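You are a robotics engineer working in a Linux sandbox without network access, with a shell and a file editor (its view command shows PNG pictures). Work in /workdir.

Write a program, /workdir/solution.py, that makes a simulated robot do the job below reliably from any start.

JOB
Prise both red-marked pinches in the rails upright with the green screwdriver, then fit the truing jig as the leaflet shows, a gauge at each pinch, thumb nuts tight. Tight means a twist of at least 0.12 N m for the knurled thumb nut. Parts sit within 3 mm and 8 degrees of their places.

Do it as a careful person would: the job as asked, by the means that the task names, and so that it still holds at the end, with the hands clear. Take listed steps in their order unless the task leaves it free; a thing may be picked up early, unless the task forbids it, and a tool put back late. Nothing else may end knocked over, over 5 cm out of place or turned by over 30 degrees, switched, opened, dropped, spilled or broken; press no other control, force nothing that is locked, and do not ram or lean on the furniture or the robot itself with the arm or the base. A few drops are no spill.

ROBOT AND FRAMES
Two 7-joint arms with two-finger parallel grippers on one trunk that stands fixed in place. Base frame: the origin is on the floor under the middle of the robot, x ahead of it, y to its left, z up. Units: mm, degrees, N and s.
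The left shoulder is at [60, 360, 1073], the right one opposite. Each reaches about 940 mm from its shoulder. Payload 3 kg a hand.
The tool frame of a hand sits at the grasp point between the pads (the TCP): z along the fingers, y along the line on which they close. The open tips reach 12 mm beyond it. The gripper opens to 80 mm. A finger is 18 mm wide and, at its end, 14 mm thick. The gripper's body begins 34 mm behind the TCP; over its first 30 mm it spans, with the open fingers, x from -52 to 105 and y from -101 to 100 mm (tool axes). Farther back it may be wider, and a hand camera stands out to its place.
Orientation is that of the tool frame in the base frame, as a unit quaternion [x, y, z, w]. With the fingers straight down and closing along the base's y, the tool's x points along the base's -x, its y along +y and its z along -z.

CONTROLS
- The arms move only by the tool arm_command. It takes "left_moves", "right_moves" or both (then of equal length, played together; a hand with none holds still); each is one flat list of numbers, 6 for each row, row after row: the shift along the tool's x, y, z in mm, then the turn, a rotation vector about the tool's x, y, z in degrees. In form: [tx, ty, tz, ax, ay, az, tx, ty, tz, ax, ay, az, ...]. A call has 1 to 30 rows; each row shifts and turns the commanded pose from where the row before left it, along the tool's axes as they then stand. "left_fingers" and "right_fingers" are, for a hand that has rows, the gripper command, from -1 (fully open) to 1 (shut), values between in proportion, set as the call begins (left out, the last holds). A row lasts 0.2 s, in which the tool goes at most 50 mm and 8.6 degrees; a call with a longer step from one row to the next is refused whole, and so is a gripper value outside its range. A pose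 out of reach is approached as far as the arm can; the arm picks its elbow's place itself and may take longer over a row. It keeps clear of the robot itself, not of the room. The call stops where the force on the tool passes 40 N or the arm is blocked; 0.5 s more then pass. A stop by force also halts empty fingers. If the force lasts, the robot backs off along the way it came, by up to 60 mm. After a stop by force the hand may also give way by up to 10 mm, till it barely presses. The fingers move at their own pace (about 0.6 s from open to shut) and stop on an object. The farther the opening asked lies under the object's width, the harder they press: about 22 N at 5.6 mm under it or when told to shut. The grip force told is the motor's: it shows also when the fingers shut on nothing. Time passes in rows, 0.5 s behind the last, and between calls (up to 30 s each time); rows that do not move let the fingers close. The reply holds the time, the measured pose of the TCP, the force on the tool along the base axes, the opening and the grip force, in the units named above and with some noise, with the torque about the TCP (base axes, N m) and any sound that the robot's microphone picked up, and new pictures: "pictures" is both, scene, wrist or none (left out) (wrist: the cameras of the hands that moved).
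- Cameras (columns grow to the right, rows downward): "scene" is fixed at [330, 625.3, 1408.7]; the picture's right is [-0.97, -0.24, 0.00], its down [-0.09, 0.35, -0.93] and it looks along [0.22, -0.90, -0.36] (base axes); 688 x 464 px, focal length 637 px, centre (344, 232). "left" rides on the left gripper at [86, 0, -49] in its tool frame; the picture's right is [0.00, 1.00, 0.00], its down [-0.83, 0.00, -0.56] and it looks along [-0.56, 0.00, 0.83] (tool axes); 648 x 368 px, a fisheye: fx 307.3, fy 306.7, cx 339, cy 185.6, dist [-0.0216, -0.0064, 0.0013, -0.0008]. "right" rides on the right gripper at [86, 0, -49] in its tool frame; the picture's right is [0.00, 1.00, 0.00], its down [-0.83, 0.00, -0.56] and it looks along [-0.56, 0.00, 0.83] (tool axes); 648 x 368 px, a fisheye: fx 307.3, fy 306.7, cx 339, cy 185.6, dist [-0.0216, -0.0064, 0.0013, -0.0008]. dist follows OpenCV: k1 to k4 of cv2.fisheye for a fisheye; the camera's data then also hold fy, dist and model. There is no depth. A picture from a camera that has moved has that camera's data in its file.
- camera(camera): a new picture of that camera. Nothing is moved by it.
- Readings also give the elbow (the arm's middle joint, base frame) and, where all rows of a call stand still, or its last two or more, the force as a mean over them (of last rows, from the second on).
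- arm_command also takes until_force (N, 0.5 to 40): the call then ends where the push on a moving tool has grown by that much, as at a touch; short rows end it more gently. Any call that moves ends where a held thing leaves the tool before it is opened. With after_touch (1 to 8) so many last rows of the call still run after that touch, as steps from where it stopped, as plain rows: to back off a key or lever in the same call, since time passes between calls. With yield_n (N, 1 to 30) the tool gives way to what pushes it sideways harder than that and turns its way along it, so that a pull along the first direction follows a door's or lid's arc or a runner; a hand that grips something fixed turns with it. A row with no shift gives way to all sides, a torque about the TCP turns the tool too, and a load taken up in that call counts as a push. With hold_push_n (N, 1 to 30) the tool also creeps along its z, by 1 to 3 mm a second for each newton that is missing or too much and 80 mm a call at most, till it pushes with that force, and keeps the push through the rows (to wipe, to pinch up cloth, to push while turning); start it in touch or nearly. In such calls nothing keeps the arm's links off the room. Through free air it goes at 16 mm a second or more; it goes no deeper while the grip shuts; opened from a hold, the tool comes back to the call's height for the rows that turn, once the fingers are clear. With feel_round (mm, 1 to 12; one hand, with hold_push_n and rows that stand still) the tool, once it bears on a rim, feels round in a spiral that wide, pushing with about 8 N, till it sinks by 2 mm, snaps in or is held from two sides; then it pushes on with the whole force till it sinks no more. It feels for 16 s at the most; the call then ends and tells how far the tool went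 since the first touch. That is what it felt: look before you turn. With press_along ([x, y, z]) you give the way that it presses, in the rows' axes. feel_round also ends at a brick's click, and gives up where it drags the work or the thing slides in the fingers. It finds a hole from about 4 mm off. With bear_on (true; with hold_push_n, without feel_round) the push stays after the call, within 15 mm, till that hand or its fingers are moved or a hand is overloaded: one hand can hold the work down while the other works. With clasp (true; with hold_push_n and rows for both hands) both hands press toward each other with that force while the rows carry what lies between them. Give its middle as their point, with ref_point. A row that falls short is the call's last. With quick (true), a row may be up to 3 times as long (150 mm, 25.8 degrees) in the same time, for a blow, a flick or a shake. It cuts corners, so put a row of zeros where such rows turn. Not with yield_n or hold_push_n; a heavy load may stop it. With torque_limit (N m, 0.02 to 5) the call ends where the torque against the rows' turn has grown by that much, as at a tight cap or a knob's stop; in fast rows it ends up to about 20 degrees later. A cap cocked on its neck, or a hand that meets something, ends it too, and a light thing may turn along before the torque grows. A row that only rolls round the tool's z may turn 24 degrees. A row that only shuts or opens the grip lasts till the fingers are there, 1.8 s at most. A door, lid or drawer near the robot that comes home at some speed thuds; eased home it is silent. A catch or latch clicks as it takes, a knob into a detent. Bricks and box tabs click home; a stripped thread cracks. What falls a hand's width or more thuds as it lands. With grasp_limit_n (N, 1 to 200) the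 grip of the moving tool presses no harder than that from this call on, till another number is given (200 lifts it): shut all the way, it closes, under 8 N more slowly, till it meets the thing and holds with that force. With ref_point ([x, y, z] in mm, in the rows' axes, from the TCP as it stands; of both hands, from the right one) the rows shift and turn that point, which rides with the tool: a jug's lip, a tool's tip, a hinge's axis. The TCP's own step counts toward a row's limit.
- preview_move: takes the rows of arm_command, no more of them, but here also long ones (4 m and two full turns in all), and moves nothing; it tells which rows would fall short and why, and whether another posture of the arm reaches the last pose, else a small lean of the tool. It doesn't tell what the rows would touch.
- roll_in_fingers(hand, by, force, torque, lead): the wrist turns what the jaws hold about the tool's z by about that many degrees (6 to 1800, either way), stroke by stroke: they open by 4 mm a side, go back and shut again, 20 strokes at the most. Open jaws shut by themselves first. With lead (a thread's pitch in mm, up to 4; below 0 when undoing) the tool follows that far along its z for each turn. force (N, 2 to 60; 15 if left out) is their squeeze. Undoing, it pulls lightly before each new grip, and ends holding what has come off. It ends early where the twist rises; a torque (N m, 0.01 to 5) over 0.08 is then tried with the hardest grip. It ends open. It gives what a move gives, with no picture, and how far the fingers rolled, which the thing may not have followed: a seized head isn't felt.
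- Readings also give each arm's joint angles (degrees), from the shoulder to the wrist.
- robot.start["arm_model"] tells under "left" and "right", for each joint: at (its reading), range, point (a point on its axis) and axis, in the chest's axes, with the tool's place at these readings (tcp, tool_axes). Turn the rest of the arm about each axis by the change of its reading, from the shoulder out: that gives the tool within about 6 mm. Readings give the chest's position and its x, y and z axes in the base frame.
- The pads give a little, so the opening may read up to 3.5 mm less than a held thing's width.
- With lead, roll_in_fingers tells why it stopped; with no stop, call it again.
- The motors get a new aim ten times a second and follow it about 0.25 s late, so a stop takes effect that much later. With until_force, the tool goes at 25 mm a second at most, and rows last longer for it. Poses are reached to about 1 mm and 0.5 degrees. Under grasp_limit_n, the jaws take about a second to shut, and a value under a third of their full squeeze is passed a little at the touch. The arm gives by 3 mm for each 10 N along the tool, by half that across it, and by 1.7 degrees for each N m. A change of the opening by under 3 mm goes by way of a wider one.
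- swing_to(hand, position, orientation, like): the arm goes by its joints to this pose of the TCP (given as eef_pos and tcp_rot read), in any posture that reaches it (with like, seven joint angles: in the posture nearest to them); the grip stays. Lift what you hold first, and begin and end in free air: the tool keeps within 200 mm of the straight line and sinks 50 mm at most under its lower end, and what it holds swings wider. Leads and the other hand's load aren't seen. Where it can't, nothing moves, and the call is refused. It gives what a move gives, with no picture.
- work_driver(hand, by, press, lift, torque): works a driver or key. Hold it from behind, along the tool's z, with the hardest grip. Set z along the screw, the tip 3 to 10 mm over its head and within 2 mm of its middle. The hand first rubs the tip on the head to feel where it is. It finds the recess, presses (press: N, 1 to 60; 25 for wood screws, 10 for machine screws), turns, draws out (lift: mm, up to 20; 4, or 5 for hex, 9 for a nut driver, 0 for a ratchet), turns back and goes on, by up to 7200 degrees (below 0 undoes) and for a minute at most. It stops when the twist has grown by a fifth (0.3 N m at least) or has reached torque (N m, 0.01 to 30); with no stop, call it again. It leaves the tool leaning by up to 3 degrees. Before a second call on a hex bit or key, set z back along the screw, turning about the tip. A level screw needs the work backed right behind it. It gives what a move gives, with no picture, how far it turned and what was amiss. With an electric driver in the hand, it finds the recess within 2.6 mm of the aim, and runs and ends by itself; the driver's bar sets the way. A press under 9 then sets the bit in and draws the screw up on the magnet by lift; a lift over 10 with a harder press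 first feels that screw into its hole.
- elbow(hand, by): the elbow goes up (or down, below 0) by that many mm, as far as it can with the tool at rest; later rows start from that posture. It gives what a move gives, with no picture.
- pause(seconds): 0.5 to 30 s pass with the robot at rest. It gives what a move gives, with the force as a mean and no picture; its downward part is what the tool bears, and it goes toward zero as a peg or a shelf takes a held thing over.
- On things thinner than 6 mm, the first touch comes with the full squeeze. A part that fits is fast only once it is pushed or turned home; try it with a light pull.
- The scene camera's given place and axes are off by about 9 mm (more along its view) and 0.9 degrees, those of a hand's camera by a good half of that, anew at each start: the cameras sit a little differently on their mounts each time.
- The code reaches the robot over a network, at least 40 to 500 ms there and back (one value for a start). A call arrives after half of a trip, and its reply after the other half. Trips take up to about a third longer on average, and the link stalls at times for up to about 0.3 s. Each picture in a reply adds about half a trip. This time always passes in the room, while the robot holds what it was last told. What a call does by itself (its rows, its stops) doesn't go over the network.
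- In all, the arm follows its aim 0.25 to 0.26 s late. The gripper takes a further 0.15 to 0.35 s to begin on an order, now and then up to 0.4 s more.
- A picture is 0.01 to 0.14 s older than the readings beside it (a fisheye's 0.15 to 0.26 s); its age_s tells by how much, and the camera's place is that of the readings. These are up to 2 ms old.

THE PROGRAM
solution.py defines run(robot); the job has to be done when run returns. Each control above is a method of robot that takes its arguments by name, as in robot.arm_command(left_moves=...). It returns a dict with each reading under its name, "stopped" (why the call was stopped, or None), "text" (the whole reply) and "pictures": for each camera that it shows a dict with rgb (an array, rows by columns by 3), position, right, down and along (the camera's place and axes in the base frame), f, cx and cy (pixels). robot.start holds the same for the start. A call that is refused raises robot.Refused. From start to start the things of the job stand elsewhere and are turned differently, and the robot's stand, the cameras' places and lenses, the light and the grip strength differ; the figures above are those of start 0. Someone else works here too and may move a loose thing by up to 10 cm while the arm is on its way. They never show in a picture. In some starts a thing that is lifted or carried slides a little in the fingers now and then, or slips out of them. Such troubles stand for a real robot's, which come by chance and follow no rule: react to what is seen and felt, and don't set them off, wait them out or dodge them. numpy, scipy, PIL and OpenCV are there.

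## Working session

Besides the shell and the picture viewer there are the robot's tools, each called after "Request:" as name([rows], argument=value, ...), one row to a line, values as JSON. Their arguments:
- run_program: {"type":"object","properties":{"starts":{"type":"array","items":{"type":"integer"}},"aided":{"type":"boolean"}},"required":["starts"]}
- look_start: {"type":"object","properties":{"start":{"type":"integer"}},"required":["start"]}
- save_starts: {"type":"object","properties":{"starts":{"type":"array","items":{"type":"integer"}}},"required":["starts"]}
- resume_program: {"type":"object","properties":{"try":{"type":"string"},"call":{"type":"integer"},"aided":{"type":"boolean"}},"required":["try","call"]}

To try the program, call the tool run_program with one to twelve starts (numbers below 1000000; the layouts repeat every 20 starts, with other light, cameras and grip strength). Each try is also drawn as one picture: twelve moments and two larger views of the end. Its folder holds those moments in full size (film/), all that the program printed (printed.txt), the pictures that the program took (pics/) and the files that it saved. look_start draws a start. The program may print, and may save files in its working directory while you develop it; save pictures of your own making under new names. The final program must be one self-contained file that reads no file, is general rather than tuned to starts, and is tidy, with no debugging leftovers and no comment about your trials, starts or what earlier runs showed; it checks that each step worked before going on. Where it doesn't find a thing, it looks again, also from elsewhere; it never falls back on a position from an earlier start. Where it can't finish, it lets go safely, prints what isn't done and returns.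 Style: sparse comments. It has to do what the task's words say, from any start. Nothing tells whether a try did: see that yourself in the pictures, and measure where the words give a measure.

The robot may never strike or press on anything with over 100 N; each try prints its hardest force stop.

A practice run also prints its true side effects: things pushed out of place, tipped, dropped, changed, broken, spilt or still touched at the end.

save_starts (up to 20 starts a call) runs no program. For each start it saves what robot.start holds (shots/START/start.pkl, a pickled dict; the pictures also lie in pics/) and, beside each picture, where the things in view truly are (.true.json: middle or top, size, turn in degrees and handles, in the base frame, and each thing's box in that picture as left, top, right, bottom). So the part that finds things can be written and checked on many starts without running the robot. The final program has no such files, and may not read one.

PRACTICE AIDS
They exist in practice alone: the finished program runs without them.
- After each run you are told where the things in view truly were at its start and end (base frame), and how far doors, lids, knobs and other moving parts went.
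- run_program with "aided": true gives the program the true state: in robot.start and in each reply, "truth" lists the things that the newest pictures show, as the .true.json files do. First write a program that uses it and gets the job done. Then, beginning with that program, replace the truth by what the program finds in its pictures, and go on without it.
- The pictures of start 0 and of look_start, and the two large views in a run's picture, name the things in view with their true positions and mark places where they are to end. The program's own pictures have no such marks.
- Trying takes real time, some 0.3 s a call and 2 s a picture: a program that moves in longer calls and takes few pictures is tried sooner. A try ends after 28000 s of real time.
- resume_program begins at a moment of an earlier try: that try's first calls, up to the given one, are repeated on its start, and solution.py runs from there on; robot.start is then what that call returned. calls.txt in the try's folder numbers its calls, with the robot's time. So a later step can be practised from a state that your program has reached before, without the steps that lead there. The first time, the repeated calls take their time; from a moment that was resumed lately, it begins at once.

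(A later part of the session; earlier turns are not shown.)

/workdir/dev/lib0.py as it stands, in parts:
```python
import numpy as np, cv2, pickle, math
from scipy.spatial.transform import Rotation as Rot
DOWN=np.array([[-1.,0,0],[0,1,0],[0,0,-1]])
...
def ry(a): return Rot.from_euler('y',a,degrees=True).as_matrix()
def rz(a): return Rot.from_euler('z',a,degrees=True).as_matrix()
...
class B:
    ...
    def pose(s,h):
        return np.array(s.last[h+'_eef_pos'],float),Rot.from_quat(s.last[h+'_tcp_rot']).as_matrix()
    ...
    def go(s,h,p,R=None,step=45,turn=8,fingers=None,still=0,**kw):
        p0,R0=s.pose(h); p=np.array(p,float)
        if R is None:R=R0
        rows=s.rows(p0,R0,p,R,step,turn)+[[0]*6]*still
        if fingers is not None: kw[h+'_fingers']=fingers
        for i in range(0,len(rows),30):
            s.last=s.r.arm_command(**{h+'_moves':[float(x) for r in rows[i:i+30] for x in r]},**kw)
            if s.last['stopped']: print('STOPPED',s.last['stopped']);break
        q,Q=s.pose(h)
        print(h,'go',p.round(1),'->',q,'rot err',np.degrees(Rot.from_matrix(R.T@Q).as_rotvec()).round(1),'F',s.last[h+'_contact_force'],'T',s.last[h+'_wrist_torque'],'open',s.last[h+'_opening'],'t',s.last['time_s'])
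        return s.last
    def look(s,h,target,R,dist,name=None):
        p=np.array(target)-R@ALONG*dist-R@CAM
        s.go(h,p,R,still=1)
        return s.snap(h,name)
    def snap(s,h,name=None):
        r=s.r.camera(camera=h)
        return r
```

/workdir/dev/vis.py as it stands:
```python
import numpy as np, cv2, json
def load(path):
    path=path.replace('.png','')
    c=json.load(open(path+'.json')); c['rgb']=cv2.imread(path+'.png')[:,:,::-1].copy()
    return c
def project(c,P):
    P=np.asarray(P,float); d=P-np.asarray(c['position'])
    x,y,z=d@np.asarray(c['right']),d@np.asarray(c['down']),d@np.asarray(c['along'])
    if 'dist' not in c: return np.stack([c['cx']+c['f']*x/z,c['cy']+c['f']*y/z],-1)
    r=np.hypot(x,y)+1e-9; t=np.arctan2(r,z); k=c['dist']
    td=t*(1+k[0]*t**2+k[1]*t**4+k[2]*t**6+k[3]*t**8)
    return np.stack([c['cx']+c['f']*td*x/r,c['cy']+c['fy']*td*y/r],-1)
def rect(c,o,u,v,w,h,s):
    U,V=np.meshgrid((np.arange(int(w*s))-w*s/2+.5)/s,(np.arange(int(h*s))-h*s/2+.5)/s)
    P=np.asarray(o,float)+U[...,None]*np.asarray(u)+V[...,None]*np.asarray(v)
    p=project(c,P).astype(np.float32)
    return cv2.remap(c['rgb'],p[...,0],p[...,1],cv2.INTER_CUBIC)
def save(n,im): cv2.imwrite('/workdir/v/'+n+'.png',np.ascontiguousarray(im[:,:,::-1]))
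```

View /workdir/v/a.png

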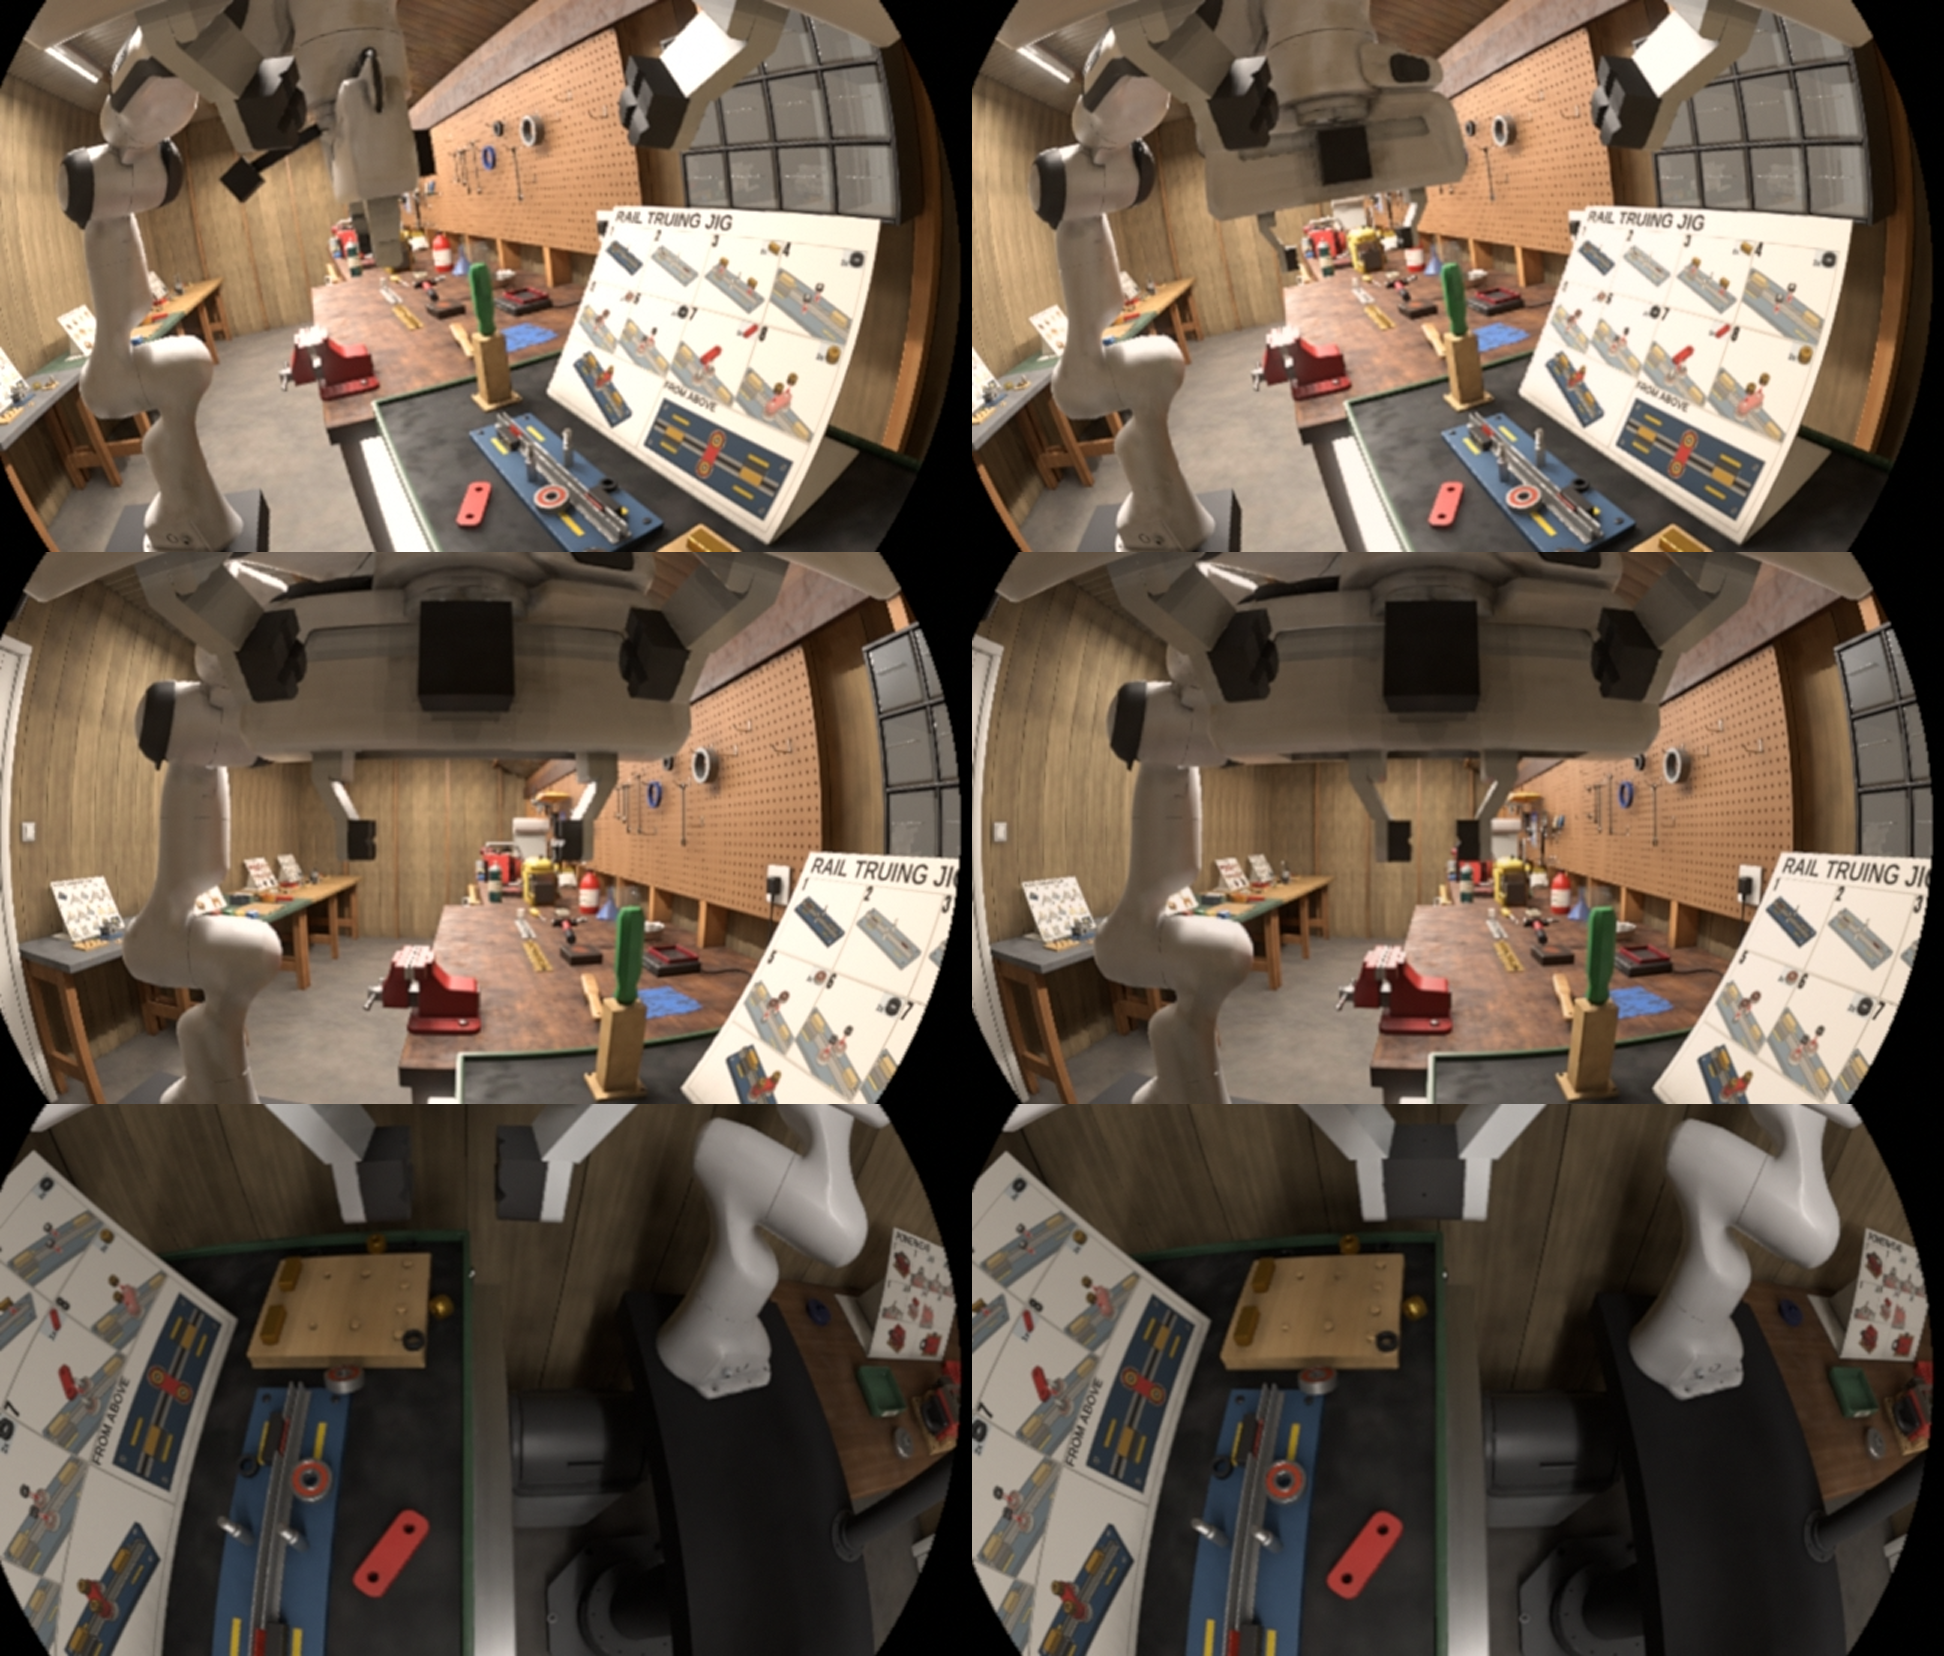

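```bash
cd /workdir; cat > dev/cal0.py <<'E'
import sys; sys.path.insert(0,'/workdir/dev')
from vis import *
from scipy.optimize import least_squares
from scipy.spatial.transform import Rotation as Rot
from scipy.ndimage import map_coordinates
def corr(c,e):
    A=np.array([c['right'],c['down'],c['along']]).T
    U,_,Vt=np.linalg.svd(A);A=U@Vt
    B=A@Rot.from_rotvec(np.radians(e[3:6])).as_matrix()
    d=dict(c); d['position']=np.array(c['position'])+A@e[:3]; d['right'],d['down'],d['along']=B.T
    if len(e)>6:
        d['f']=c['f']*(1+e[6]/100); d['fy']=c['fy']*(1+e[6]/100); d['cx']=c['cx']+e[7]; d['cy']=c['cy']+e[8]
    return d
if __name__=='__main__':
    d='/workdir/runs/004_start0/pics/'
    V=[load(d+n+'_left') for n in '004 038 042 045 049 052 056 060 063 067 070'.split()]
    save('a',np.vstack([np.hstack([rect(c,[590,0,972],[0,-1,0],[-1,0,0],300,130,3) for c in V[i:i+2]]) for i in range(0,10,2)]))
E
python3 dev/cal0.py
```

```text
(no output)
```

View /workdir/v/a.png

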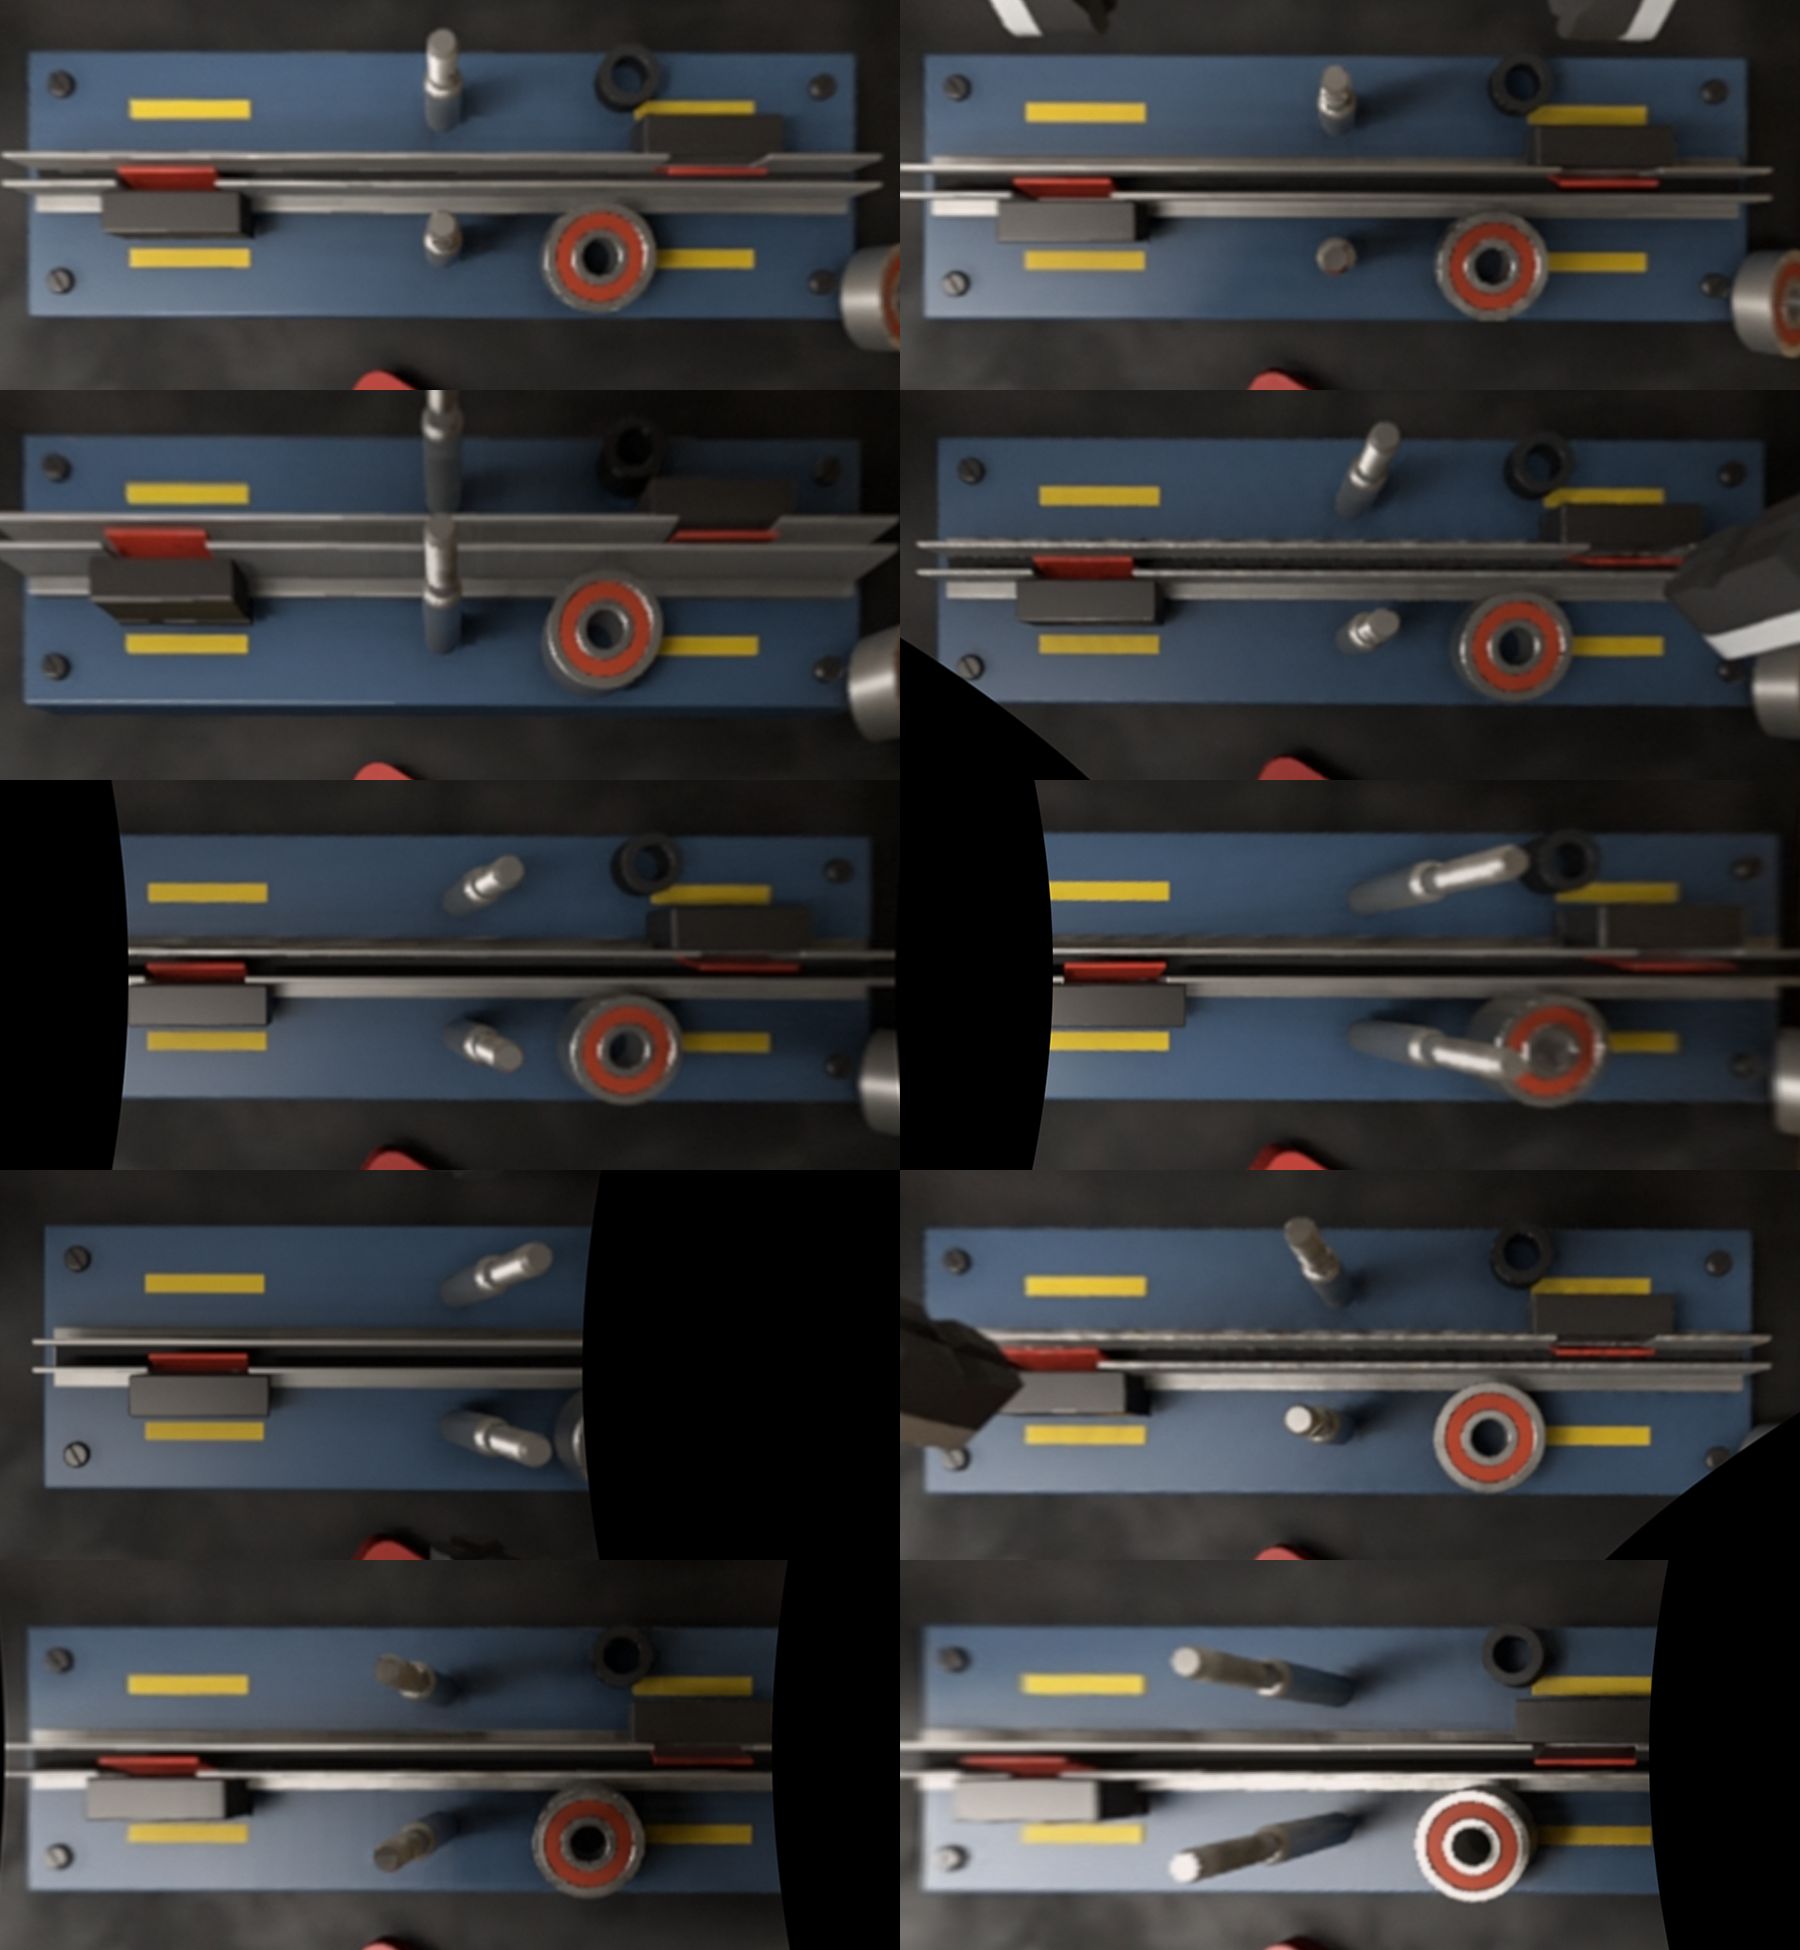

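```bash
cd /workdir; cat > dev/cal1.py <<'E'
import sys; sys.path.insert(0,'/workdir/dev')
from cal0 import *
import pickle
def yellow(c):
    f=c['rgb'].astype(np.float32); return (f[...,0]+f[...,1])/2-f[...,2]
def stripe_pts(g):
    P=[];N=[]
    for sx in(-1,1):
        for sy in(-1,1):
            for t in np.linspace(-17,17,9):
                for s in(-1,1): P.append([sx*g[0]+s*g[2],sy*g[1]+t,0]);N.append([s,0,0])
            for t in np.linspace(-1.5,1.5,3):
                for s in(-1,1): P.append([sx*g[0]+t,sy*g[1]+s*g[3],0]);N.append([0,s,0])
    return np.array(P,float),np.array(N,float)
def world(q,P): return P@Rot.from_euler('z',q[3],degrees=True).as_matrix().T+q[:3]
def fit(V,q0,free_int=False,free_g=True):
    Y=[yellow(c) for c in V]
    obs=[]
    for i,c in enumerate(V):
        r=rect(c,q0[:3],[1,0,0],[0,1,0],110,260,2).astype(np.float32); y=((r[...,0]+r[...,1])/2-r[...,2]>50)&(r[...,1]>.7*r[...,0])
        n,l,st,ce=cv2.connectedComponentsWithStats(y.astype(np.uint8))
        for k in range(1,n):
            if 74<st[k,3]<88 and 700<st[k,4]<1200:
                p=(ce[k]+.5)/2-[55,130]
                obs.append((i,np.array([np.sign(p[0])*25,np.sign(p[1])*85,0]),project(c,q0[:3]+[p[0],p[1],0])))
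    def r0(x): return np.concatenate([project(corr(V[i],x[:6]),world(x[6:],P))-u for i,P,u in obs]+[x[:6]*.01])
    s=least_squares(r0,np.r_[np.zeros(6),q0],loss='soft_l1'); print(len(obs),s.x.round(2),np.std(s.fun))
    x=np.r_[s.x[:6],0,0,0,s.x[6:],25,85,3,20]
    for it in range(3):
        P,N=stripe_pts(x[13:]); obs=[]
        for c,y in zip(V,Y):
            cc=corr(c,x[:9]); W=world(x[9:13],P); p=project(cc,W); T=np.cross(N,[0,0,1]); t=project(cc,W+T*.1)-p
            n=np.stack([t[:,1],-t[:,0]],1); n/=np.linalg.norm(n,axis=1)[:,None]; n*=np.sign(((project(cc,W+N*.1)-p)*n).sum(1))[:,None]
            o=np.linspace(-3.5,3.5,29); S=p[:,None]+o[:,None]*n[:,None]
            v=map_coordinates(y,[S[...,1],S[...,0]],order=1,cval=np.nan)
            hi,lo=v[:,:3].mean(1),v[:,-3:].mean(1); ok=(hi>40)&(lo<-3)
            u=((v-lo[:,None])/(hi-lo+1e-6)[:,None]).mean(1)*7.25-3.625
            ok&=np.abs(u)<2
            obs.append((ok,p+n*np.nan_to_num(u)[:,None],n))
        def r1(x):
            P,N=stripe_pts(x[13:]); W=world(x[9:13],P)
            return np.concatenate([((project(corr(c,x[:9]),W)-u)*n).sum(1)[ok] for c,(ok,u,n) in zip(V,obs)]+[x[6:9]*(0.01 if free_int else 1e3),(x[13:15]-[25,85])*(0 if free_g else 1e3)])
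        s=least_squares(r1,x,loss='soft_l1',f_scale=.3); x=s.x; print(x.round(2),np.std(s.fun).round(3),len(s.fun))
    k=0
    for ok,u,n in obs:
        print(ok.sum(),np.sqrt(np.mean(s.fun[k:k+ok.sum()]**2)).round(2),end='; ');k+=ok.sum()
    print()
    return x
if __name__=='__main__':
    np.set_printoptions(suppress=True,linewidth=200)
    d='/workdir/runs/004_start0/pics/'
    V=[load(d+n+'_left') for n in '004 038 042 045 049 052 056 060 063 067 070'.split()]
    fit(V,np.array([590,0,972,0.]),True)
    x=fit(V,np.array([590,0,972,0.]))
    pickle.dump(x,open('/workdir/dev/cal_s0_left.pkl','wb'))
E
python3 dev/cal1.py
```

```text
24 [ -1.21  -3.36  -3.96  -0.24  -0.33  -0.08 590.38  -0.28 974.03  -0.21] 0.7442580295071045
[ -2.48  -3.77  -6.23   0.13  -0.65  -0.23   0.19  -3.64  -2.29 590.46   0.   973.82   0.05  25.23  85.71   3.06  20.19] 0.359 710
[ -2.66  -3.85  -6.95   0.15  -0.69  -0.26   0.37  -4.14  -2.5  590.48   0.05 973.8    0.09  25.27  85.83   3.07  20.21] 0.356 705
[ -2.69  -3.87  -7.05   0.18  -0.7   -0.27   0.38  -4.26  -2.66 590.48   0.06 973.79   0.1   25.28  85.85   3.07  20.23] 0.354 702
78 0.21; 66 0.68; 65 0.28; 77 0.44; 73 0.28; 67 0.21; 39 0.54; 79 0.14; 66 0.19; 63 0.24; 24 0.54; 
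24 [ -1.21  -3.36  -3.96  -0.24  -0.33  -0.08 590.38  -0.28 974.03  -0.21] 0.7442580295071045
[ -2.08  -3.37  -5.71  -0.2   -0.05  -0.12   0.    -0.    -0.   590.46   0.03 973.9   -0.07  25.21  85.59   3.05  20.17] 0.368 710
[ -2.17  -3.33  -6.03  -0.19  -0.02  -0.12   0.    -0.    -0.   590.48   0.09 973.91  -0.05  25.24  85.67   3.06  20.2 ] 0.375 708
[ -2.17  -3.31  -6.08  -0.19  -0.02  -0.12   0.    -0.    -0.   590.48   0.1  973.91  -0.05  25.24  85.67   3.06  20.2 ] 0.372 706
78 0.2; 68 0.75; 65 0.3; 77 0.41; 74 0.29; 67 0.19; 39 0.61; 79 0.17; 66 0.21; 64 0.23; 24 0.53; 
```

```bash
cd /workdir; cat > dev/geo.py <<'E'
import sys; sys.path.insert(0,'/workdir/dev')
from cal1 import *
np.set_printoptions(suppress=True,linewidth=200)
d='/workdir/runs/004_start0/pics/'
V=[load(d+n+'_left') for n in '004 042 045 049 052 060 063 067'.split()]
x=fit(V,np.array([590,0,972,0.]),free_g=False)
pickle.dump(x,open('/workdir/dev/cal_s0_left.pkl','wb'))
V=[corr(c,x[:9]) for c in V]
d='/workdir/runs/003_start0/pics/'
W=[corr(load(d+n+'_left'),x[:9]) for n in '026 029 031 033 036 038'.split()]
o=x[9:12]
def grid(im,w,h,s,step=10):
    im=im.copy()
    for u in range(-int(w/2//step)*step,int(w/2)+1,step):
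        X=int(round((u+w/2)*s)); im[:,min(X,im.shape[1]-1)][::4]=(0,255,0) if u else (255,0,255)
    for v in range(-int(h/2//step)*step,int(h/2)+1,step):
        Y=int(round((v+h/2)*s)); im[min(Y,im.shape[0]-1)][::4]=(0,255,0) if v else (255,0,255)
    return im
# vertical plane y=0 (studs), horizontal planes
a=[grid(rect(c,o+[0,0,30],[1,0,0],[0,0,-1],80,70,8),80,70,8) for c in (V[4],V[7],W[0])]
b=[grid(rect(c,o+[0,85,17],[0,-1,0],[-1,0,0],80,70,8),80,70,8) for c in (W[0],V[4],V[7])]
e=[grid(rect(c,o+[0,-85,17],[0,-1,0],[-1,0,0],80,70,8),80,70,8) for c in (W[2],V[6],V[7])]
save('a',np.vstack([np.hstack(a),np.hstack(b),np.hstack(e)]))
E
python3 dev/geo.py
```

```text
19 [ -2.53  -3.9   -3.19  -0.33   0.1   -0.3  590.42  -0.37 973.58   0.12] 0.31292593998670815
[ -2.84  -3.63  -3.78  -0.23   0.2   -0.61   0.    -0.    -0.   590.51   0.04 973.33   0.47  25.    85.     3.03  20.06] 0.224 577
[ -2.84  -3.57  -3.92  -0.21   0.19  -0.64   0.    -0.    -0.   590.53   0.13 973.29   0.5   25.    85.     3.04  20.08] 0.234 574
[ -2.83  -3.55  -3.95  -0.21   0.19  -0.64   0.    -0.    -0.   590.53   0.14 973.29   0.51  25.    85.     3.04  20.08] 0.233 573
78 0.26; 65 0.23; 77 0.28; 72 0.35; 67 0.15; 79 0.15; 66 0.17; 64 0.19; 
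```

View /workdir/v/a.png

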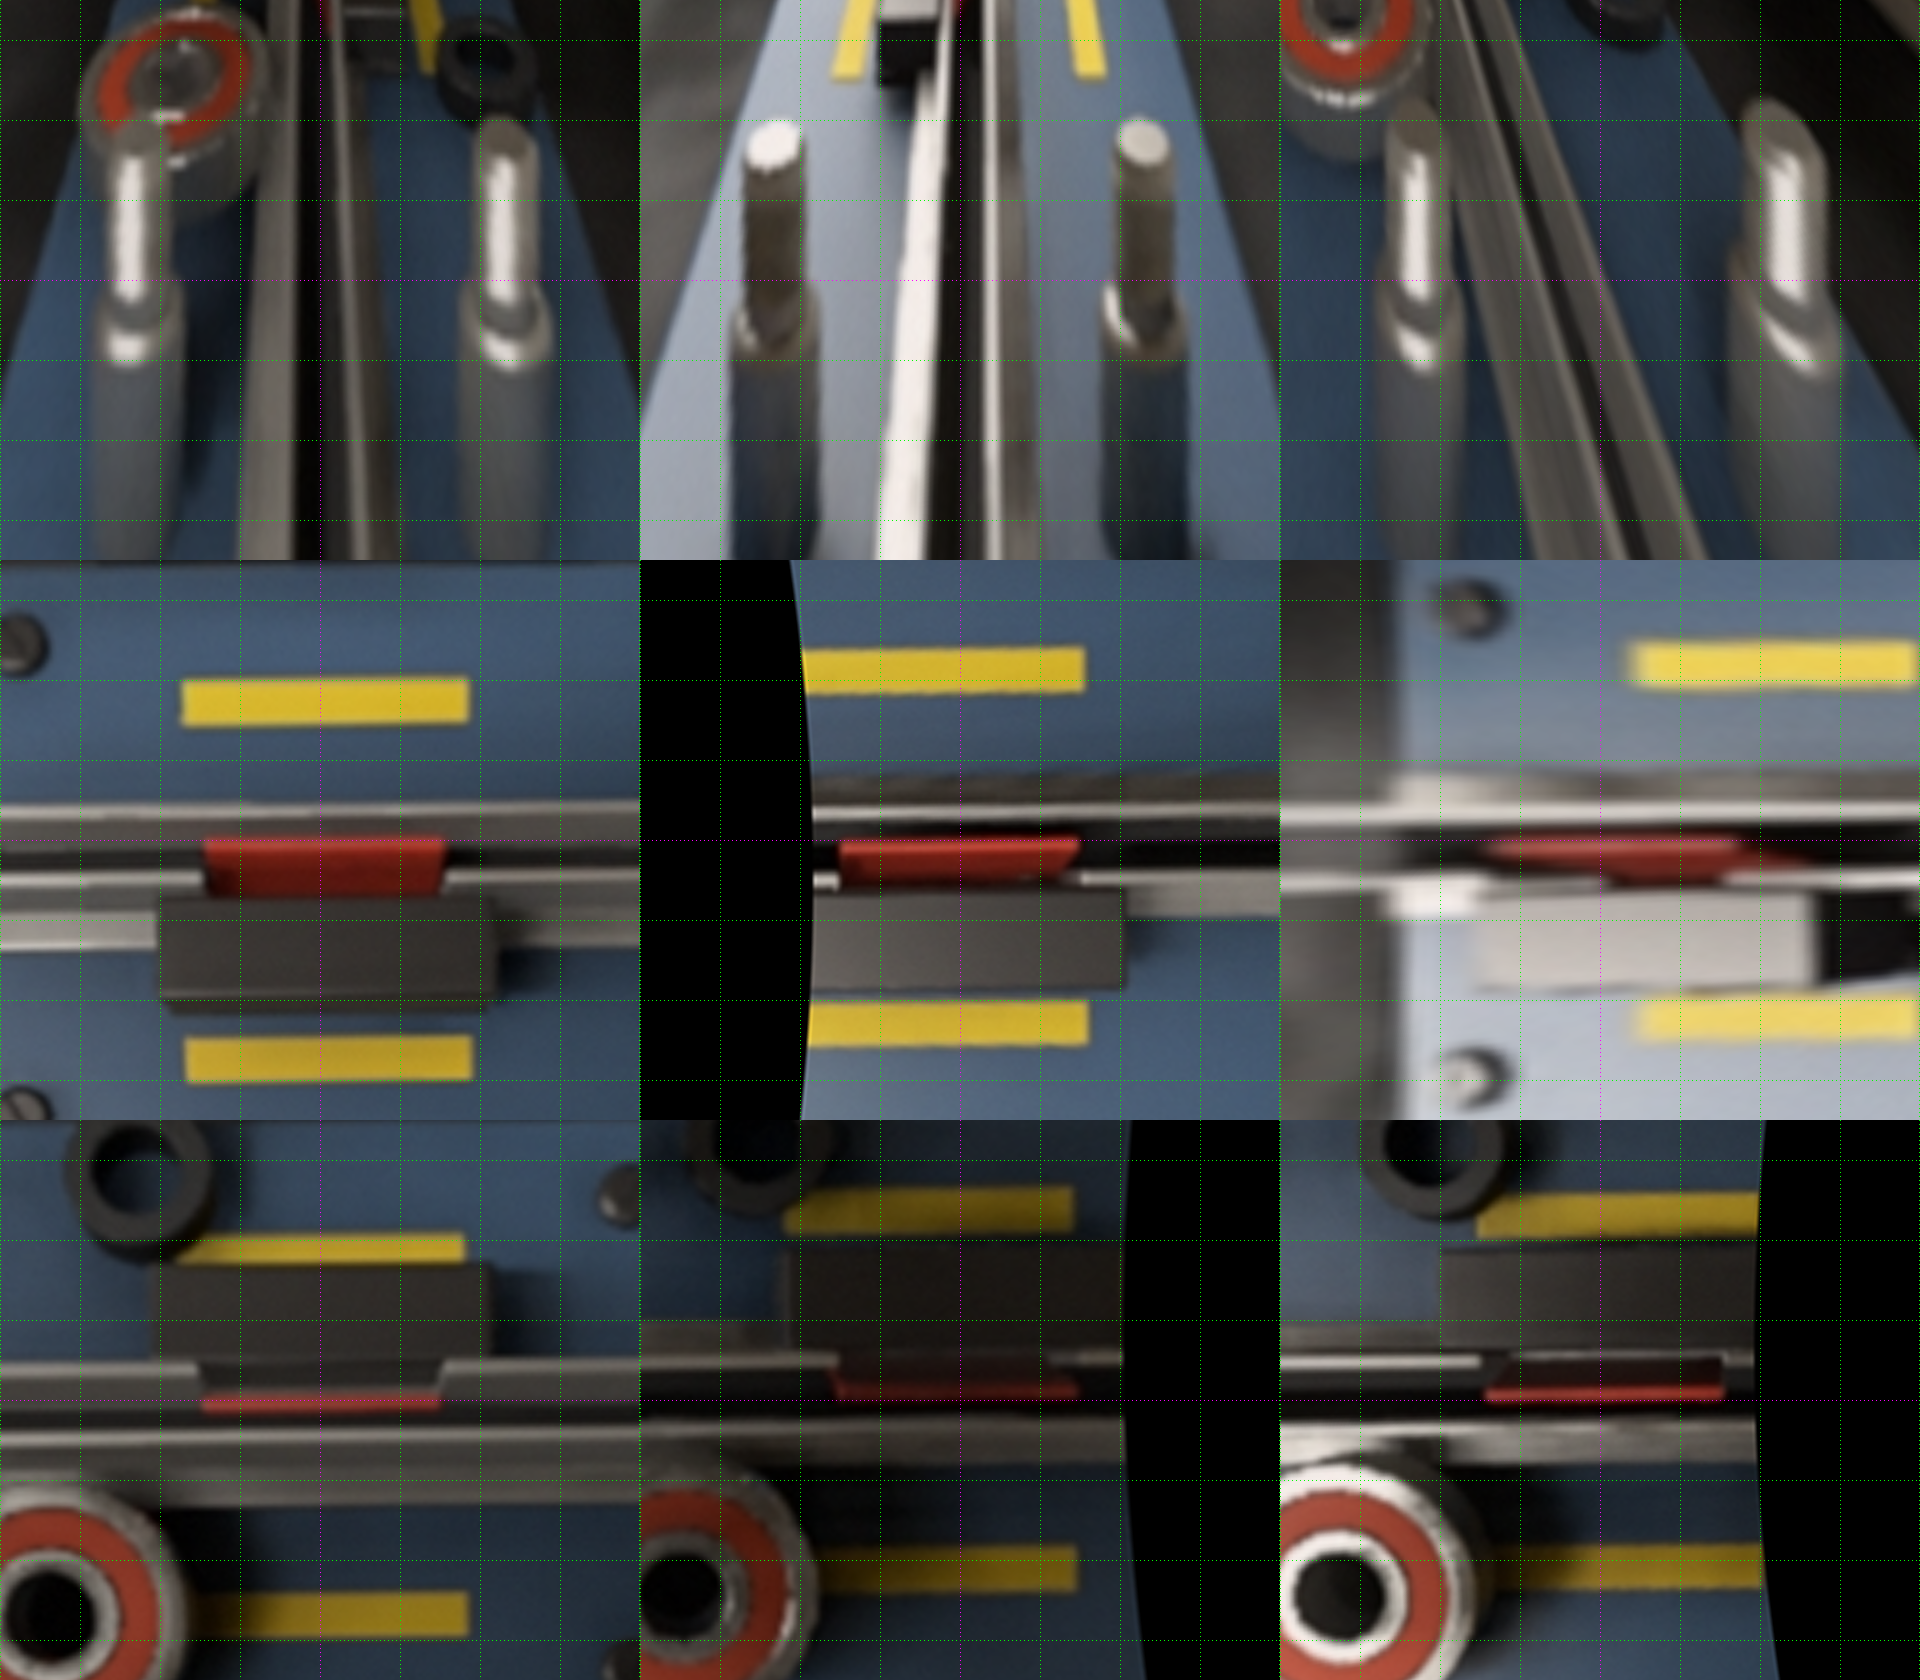

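```bash
cd /workdir; sed -i 's/s.go(h,p,R,still=1)/s.go(h,p,R,still=4)/' dev/lib0.py; python3 - <<'E'
s=open('/workdir/dev/lib0.py').read()
s=s.replace("print(h,'go',p.round(1),'->',q,","print(h,'go',p.round(1),'err',(q-p).round(1),").replace("import numpy as np, cv2, pickle, math","import numpy as np, cv2, pickle, math\nnp.set_printoptions(suppress=True,linewidth=200)")
s+='''    def fine(s,h,p,R=None,tol=.4,n=6):
        for i in range(n):
            s.go(h,p,R,still=2)
            if np.linalg.norm((s.pose(h)[0]-p)[:2])<tol: break
    def grip(s,h,w,n=5,**kw):
        s.last=s.r.arm_command(**{h+'_moves':[0]*6*n,h+'_fingers':1-w/40},**kw)
        print('grip',w,s.last[h+'_opening'],s.last[h+'_finger_force'],s.last[h+'_contact_force'],s.last[h+'_wrist_torque'])
'''
open('/workdir/dev/lib0.py','w').write(s)
E
cat dev/lib0.py > solution.py; cat >> solution.py <<'E'
def run(robot):
    b=B(robot)
    h='left'
    R=DOWN
    b.go(h,[520,100,1280],R,still=5)
    def small(row,n=1,**kw):
        p=b.pose(h)[0]
        r=robot.arm_command(left_moves=list(row)*n+[0]*12,**kw); b.last=r
        print(row,n,(b.pose(h)[0]-p).round(1),np.degrees(Rot.from_matrix(R.T@b.pose(h)[1]).as_rotvec()).round(2),r['time_s'])
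    for d,n in((.02,1),(.1,1),(.2,1),(.3,1),(.04,10),(.09,10),(.2,10)):
        for i in range(3): small([0,d,0,0,0,0],n)
    for i in range(3): small([0,0,0,0,0,.5],1)
    for i in range(3): small([0,0,2,0,0,0],5,until_force=5)
    c=np.array([620,225,1150.])
    for yaw,t,d in [(0,20,170),(0,0,150),(-45,0,150),(45,0,150)]:
        b.look(h,c+[0,0,23],rz(yaw)@ry(t)@DOWN,d)
    b.go(h,[520,225,1250],DOWN)
    b.look(h,[620,225,1090],ry(-20)@DOWN,190)
    b.go(h,[520,225,1250],DOWN)
    R=rz(47)@DOWN
    b.go(h,[620,225,1230],R)
    b.fine(h,[620,225,1185],R)
    b.go(h,[620,225,1148],R,step=15,still=2)
    b.snap(h)
    b.grip(h,0)
    b.snap(h)
    b.go(h,[620,225,1290],R,step=20,still=4)
    b.snap(h)
    b.go(h,[540,50,1290],R,still=4)
    tip=np.array([540,50,1110.])
    b.go('right',[500,-200,1200],rz(70)@DOWN)
    b.look('right',tip+[0,0,10],rz(70)@ry(-30)@DOWN,150)
    for yaw in (25,0,-25,-45):
        b.go(h,[540,50,1290],rz(yaw)@DOWN,still=4); b.snap('right')
    b.snap(h)
E
```

```text
(no output)
```

Request:
run_program(starts=[0])

```text
start 0: the program ran to its end; ended at 93 s after 63 calls; force stops 0; side effects: rail driver is still touched; picture: runs/005_start0/film.png
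truly, at the start (base frame, mm): groove gauge middle [630.0, -203.0, 979.0], turned -90.0 degrees; groove gauge middle [630.0, -273.0, 979.0], turned -90.0 degrees; spacer middle [507.0, -335.0, 964.0], turned -8.0 degrees; spacer middle [622.0, -327.0, 964.0], turned -18.0 degrees; ball roller middle [564.0, -50.0, 979.0], turned -6.0 degrees; ball roller middle [552.0, -149.0, 973.0], turned -148.0 degrees; spacer middle [624.0, -61.0, 976.0], turned -53.0 degrees; spacer middle [492.0, -183.0, 983.0], turned 177.0 degrees; roller bridge middle [500.0, 1.0, 964.0], turned 147.0 degrees; knurled thumb nut middle [470.0, -235.0, 971.0], turned -50.0 degrees; knurled thumb nut middle [547.0, -338.0, 967.0], turned -14.0 degrees; green flat screwdriver middle [620.0, 225.0, 1070.0], turned 47.0 degrees; near pinched rail middle [588.0, 85.0, 982.0], turned to 18.0 degrees (shut -2.0, open 24.0); far pinched rail middle [592.0, -85.0, 982.0], turned to 18.0 degrees (shut -2.0, open 24.0); jig parts board middle [568.0, -238.0, 972.0], turned -90.0 degrees; jig leaflet middle [785.0, -20.0, 1093.0], turned -90.0 degrees
truly, at the end (base frame, mm): groove gauge middle [630.0, -203.0, 979.0], turned -90.0 degrees; groove gauge middle [630.0, -273.0, 979.0], turned -90.0 degrees; spacer middle [507.0, -335.0, 964.0], turned -8.0 degrees; ball roller middle [564.0, -50.0, 979.0], turned -6.0 degrees; ball roller middle [552.0, -149.0, 973.0], turned -148.0 degrees; spacer middle [624.0, -61.0, 976.0], turned -53.0 degrees; spacer middle [492.0, -183.0, 983.0], turned 177.0 degrees; roller bridge middle [500.0, 1.0, 964.0], turned 147.0 degrees; knurled thumb nut middle [470.0, -235.0, 971.0], turned -50.0 degrees; knurled thumb nut middle [547.0, -338.0, 967.0], turned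 -14.0 degrees; green flat screwdriver middle [542.0, 51.0, 1211.0], turned -73.0 degrees; far pinched rail middle [592.0, -85.0, 982.0], turned to 18.0 degrees (shut -2.0, open 24.0); near pinched rail middle [588.0, 85.0, 982.0], turned to 18.0 degrees (shut -2.0, open 24.0); jig leaflet middle [785.0, -20.0, 1093.0], turned -90.0 degrees; top tool cabinet drawer middle [571.0, -20.0, 872.0], slid to 0.0 (shut 0.0, open 375.0); jig parts board middle [568.0, -238.0, 972.0], turned -90.0 degrees
truly, parts that move: near pinched rail turns from -2 (shut) to 24 (open) degrees: 18 at the start, 18 to 18 on the way, 18 at the end; far pinched rail turns from -2 (shut) to 24 (open) degrees: 18 at the start, 18 to 18 on the way, 18 at the end; top tool cabinet drawer slides from 0 (shut) to 375 (open) mm: 0 at the start, 0 to 0 on the way, 0 at the end
, -0.7, -0.6] T [-0.02, 0.06, 0.05] open 79.9 t 56.9
left go [ 621.1  223.9 1248. ] err [0.5 1.2 1.4] rot err [-0.   0.3  0.1] F [0.5, 0.4, 0.0] T [-0.01, 0.04, 0.04] open 79.9 t 59.5
left go [ 621.1  226.1 1248. ] err [-0.5 -0.4 -0.4] rot err [-0.2 -0.2  0.1] F [0.5, 0.9, 0.6] T [0.01, -0.03, 0.01] open 79.9 t 63.4
left go [ 520.  225. 1250.] err [ 0.3  0.  -1. ] rot err [ 0.1 -0.3  0.2] F [0.8, 0.0, -0.1] T [-0.01, 0.04, 0.02] open 79.9 t 65.3
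left go [ 563.4  225.  1184.4] err [0.4 0.1 1.1] rot err [ 0.2  0.3 -0.4] F [-0.3, 0.7, -0.3] T [0.0, 0.05, -0.04] open 79.9 t 67.2
left go [ 520.  225. 1250.] err [-2.   0.1  1.6] rot err [ 0.1 -0.3  0. ] F [-0.2, -0.4, 0.1] T [0.0, -0.01, -0.01] open 79.9 t 68.5
left go [ 620.  225. 1230.] err [ 2.  -0.8 -3.4] rot err [-0.3  0.  -0. ] F [-1.0, -0.2, -0.7] T [0.03, 0.01, 0.0] open 79.9 t 70.4
left go [ 620.  225. 1185.] err [-0.4  0.1  0.7] rot err [-0.3  0.  -0. ] F [-0.4, -0.8, -0.2] T [0.03, -0.02, -0.01] open 79.9 t 71.6
left go [ 620.  225. 1185.] err [-0.3  0.4  0. ] rot err [ 0.1  0.3 -0. ] F [0.2, -0.4, 1.5] T [0.02, -0.04, -0.01] open 79.9 t 72.7
left go [ 620.  225. 1185.] err [ 0.3  0.1 -0.1] rot err [-0.1 -0.4 -0. ] F [1.4, 0.0, -0.5] T [0.0, 0.02, -0.02] open 79.9 t 73.9
left go [ 620.  225. 1148.] err [-0.8 -0.7  0.5] rot err [ 0.3 -0.  -0. ] F [-0.4, 0.4, 0.6] T [-0.03, 0.0, -0.04] open 79.9 t 75.5
grip 0 28.0 22.3 [-1.5, -0.3, -0.6] [-0.01, 0.01, 0.0]
left go [ 620.  225. 1290.] err [-1.1  0.4  0.4] rot err [ 0.1  0.3 -0. ] F [0.9, 0.1, -1.0] T [-0.02, 0.03, 0.03] open 28.0 t 81.0
left go [ 540.   50. 1290.] err [ 2.6 -0.5  0.5] rot err [-0.  -0.3  0.3] F [0.2, 0.0, -0.9] T [0.0, -0.01, -0.01] open 28.0 t 83.5
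right go [ 500. -200. 1200.] err [-1.3  1.8  0.7] rot err [-0.  -0.2 -0.2] F [0.2, 0.0, -0.2] T [0.0, -0.05, 0.01] open 80.3 t 85.9
right go [ 527.6   16.  1185.7] err [  0.8 -20.    1.4] rot err [0.  2.8 0.1] F [0.0, 0.4, -0.3] T [0.01, -0.01, 0.02] open 80.3 t 87.4
left go [ 540.   50. 1290.] err [-1.9  0.7 -1. ] rot err [ 0.  -0.1 -0.4] F [0.9, 0.3, -1.5] T [0.01, 0.02, 0.04] open 27.8 t 89.5
left go [ 540.   50. 1290.] err [ 0.9  1.3 -0.8] rot err [  0.3   0.1 -11.8] F [2.9, 0.3, -1.6] T [-0.13, 0.15, 0.29] open 27.8 t 90.8
left go [ 540.   50. 1290.] err [ 0.9  1.4 -0.8] rot err [  0.4   0.  -36.7] F [2.5, 2.5, 0.3] T [-0.17, 0.11, 0.27] open 27.8 t 91.7
left go [ 540.   50. 1290.] err [ 0.9  1.4 -0.8] rot err [  0.4  -0.  -56.7] F [2.8, 1.3, -0.6] T [-0.14, 0.14, 0.27] open 27.8 t 92.6
```

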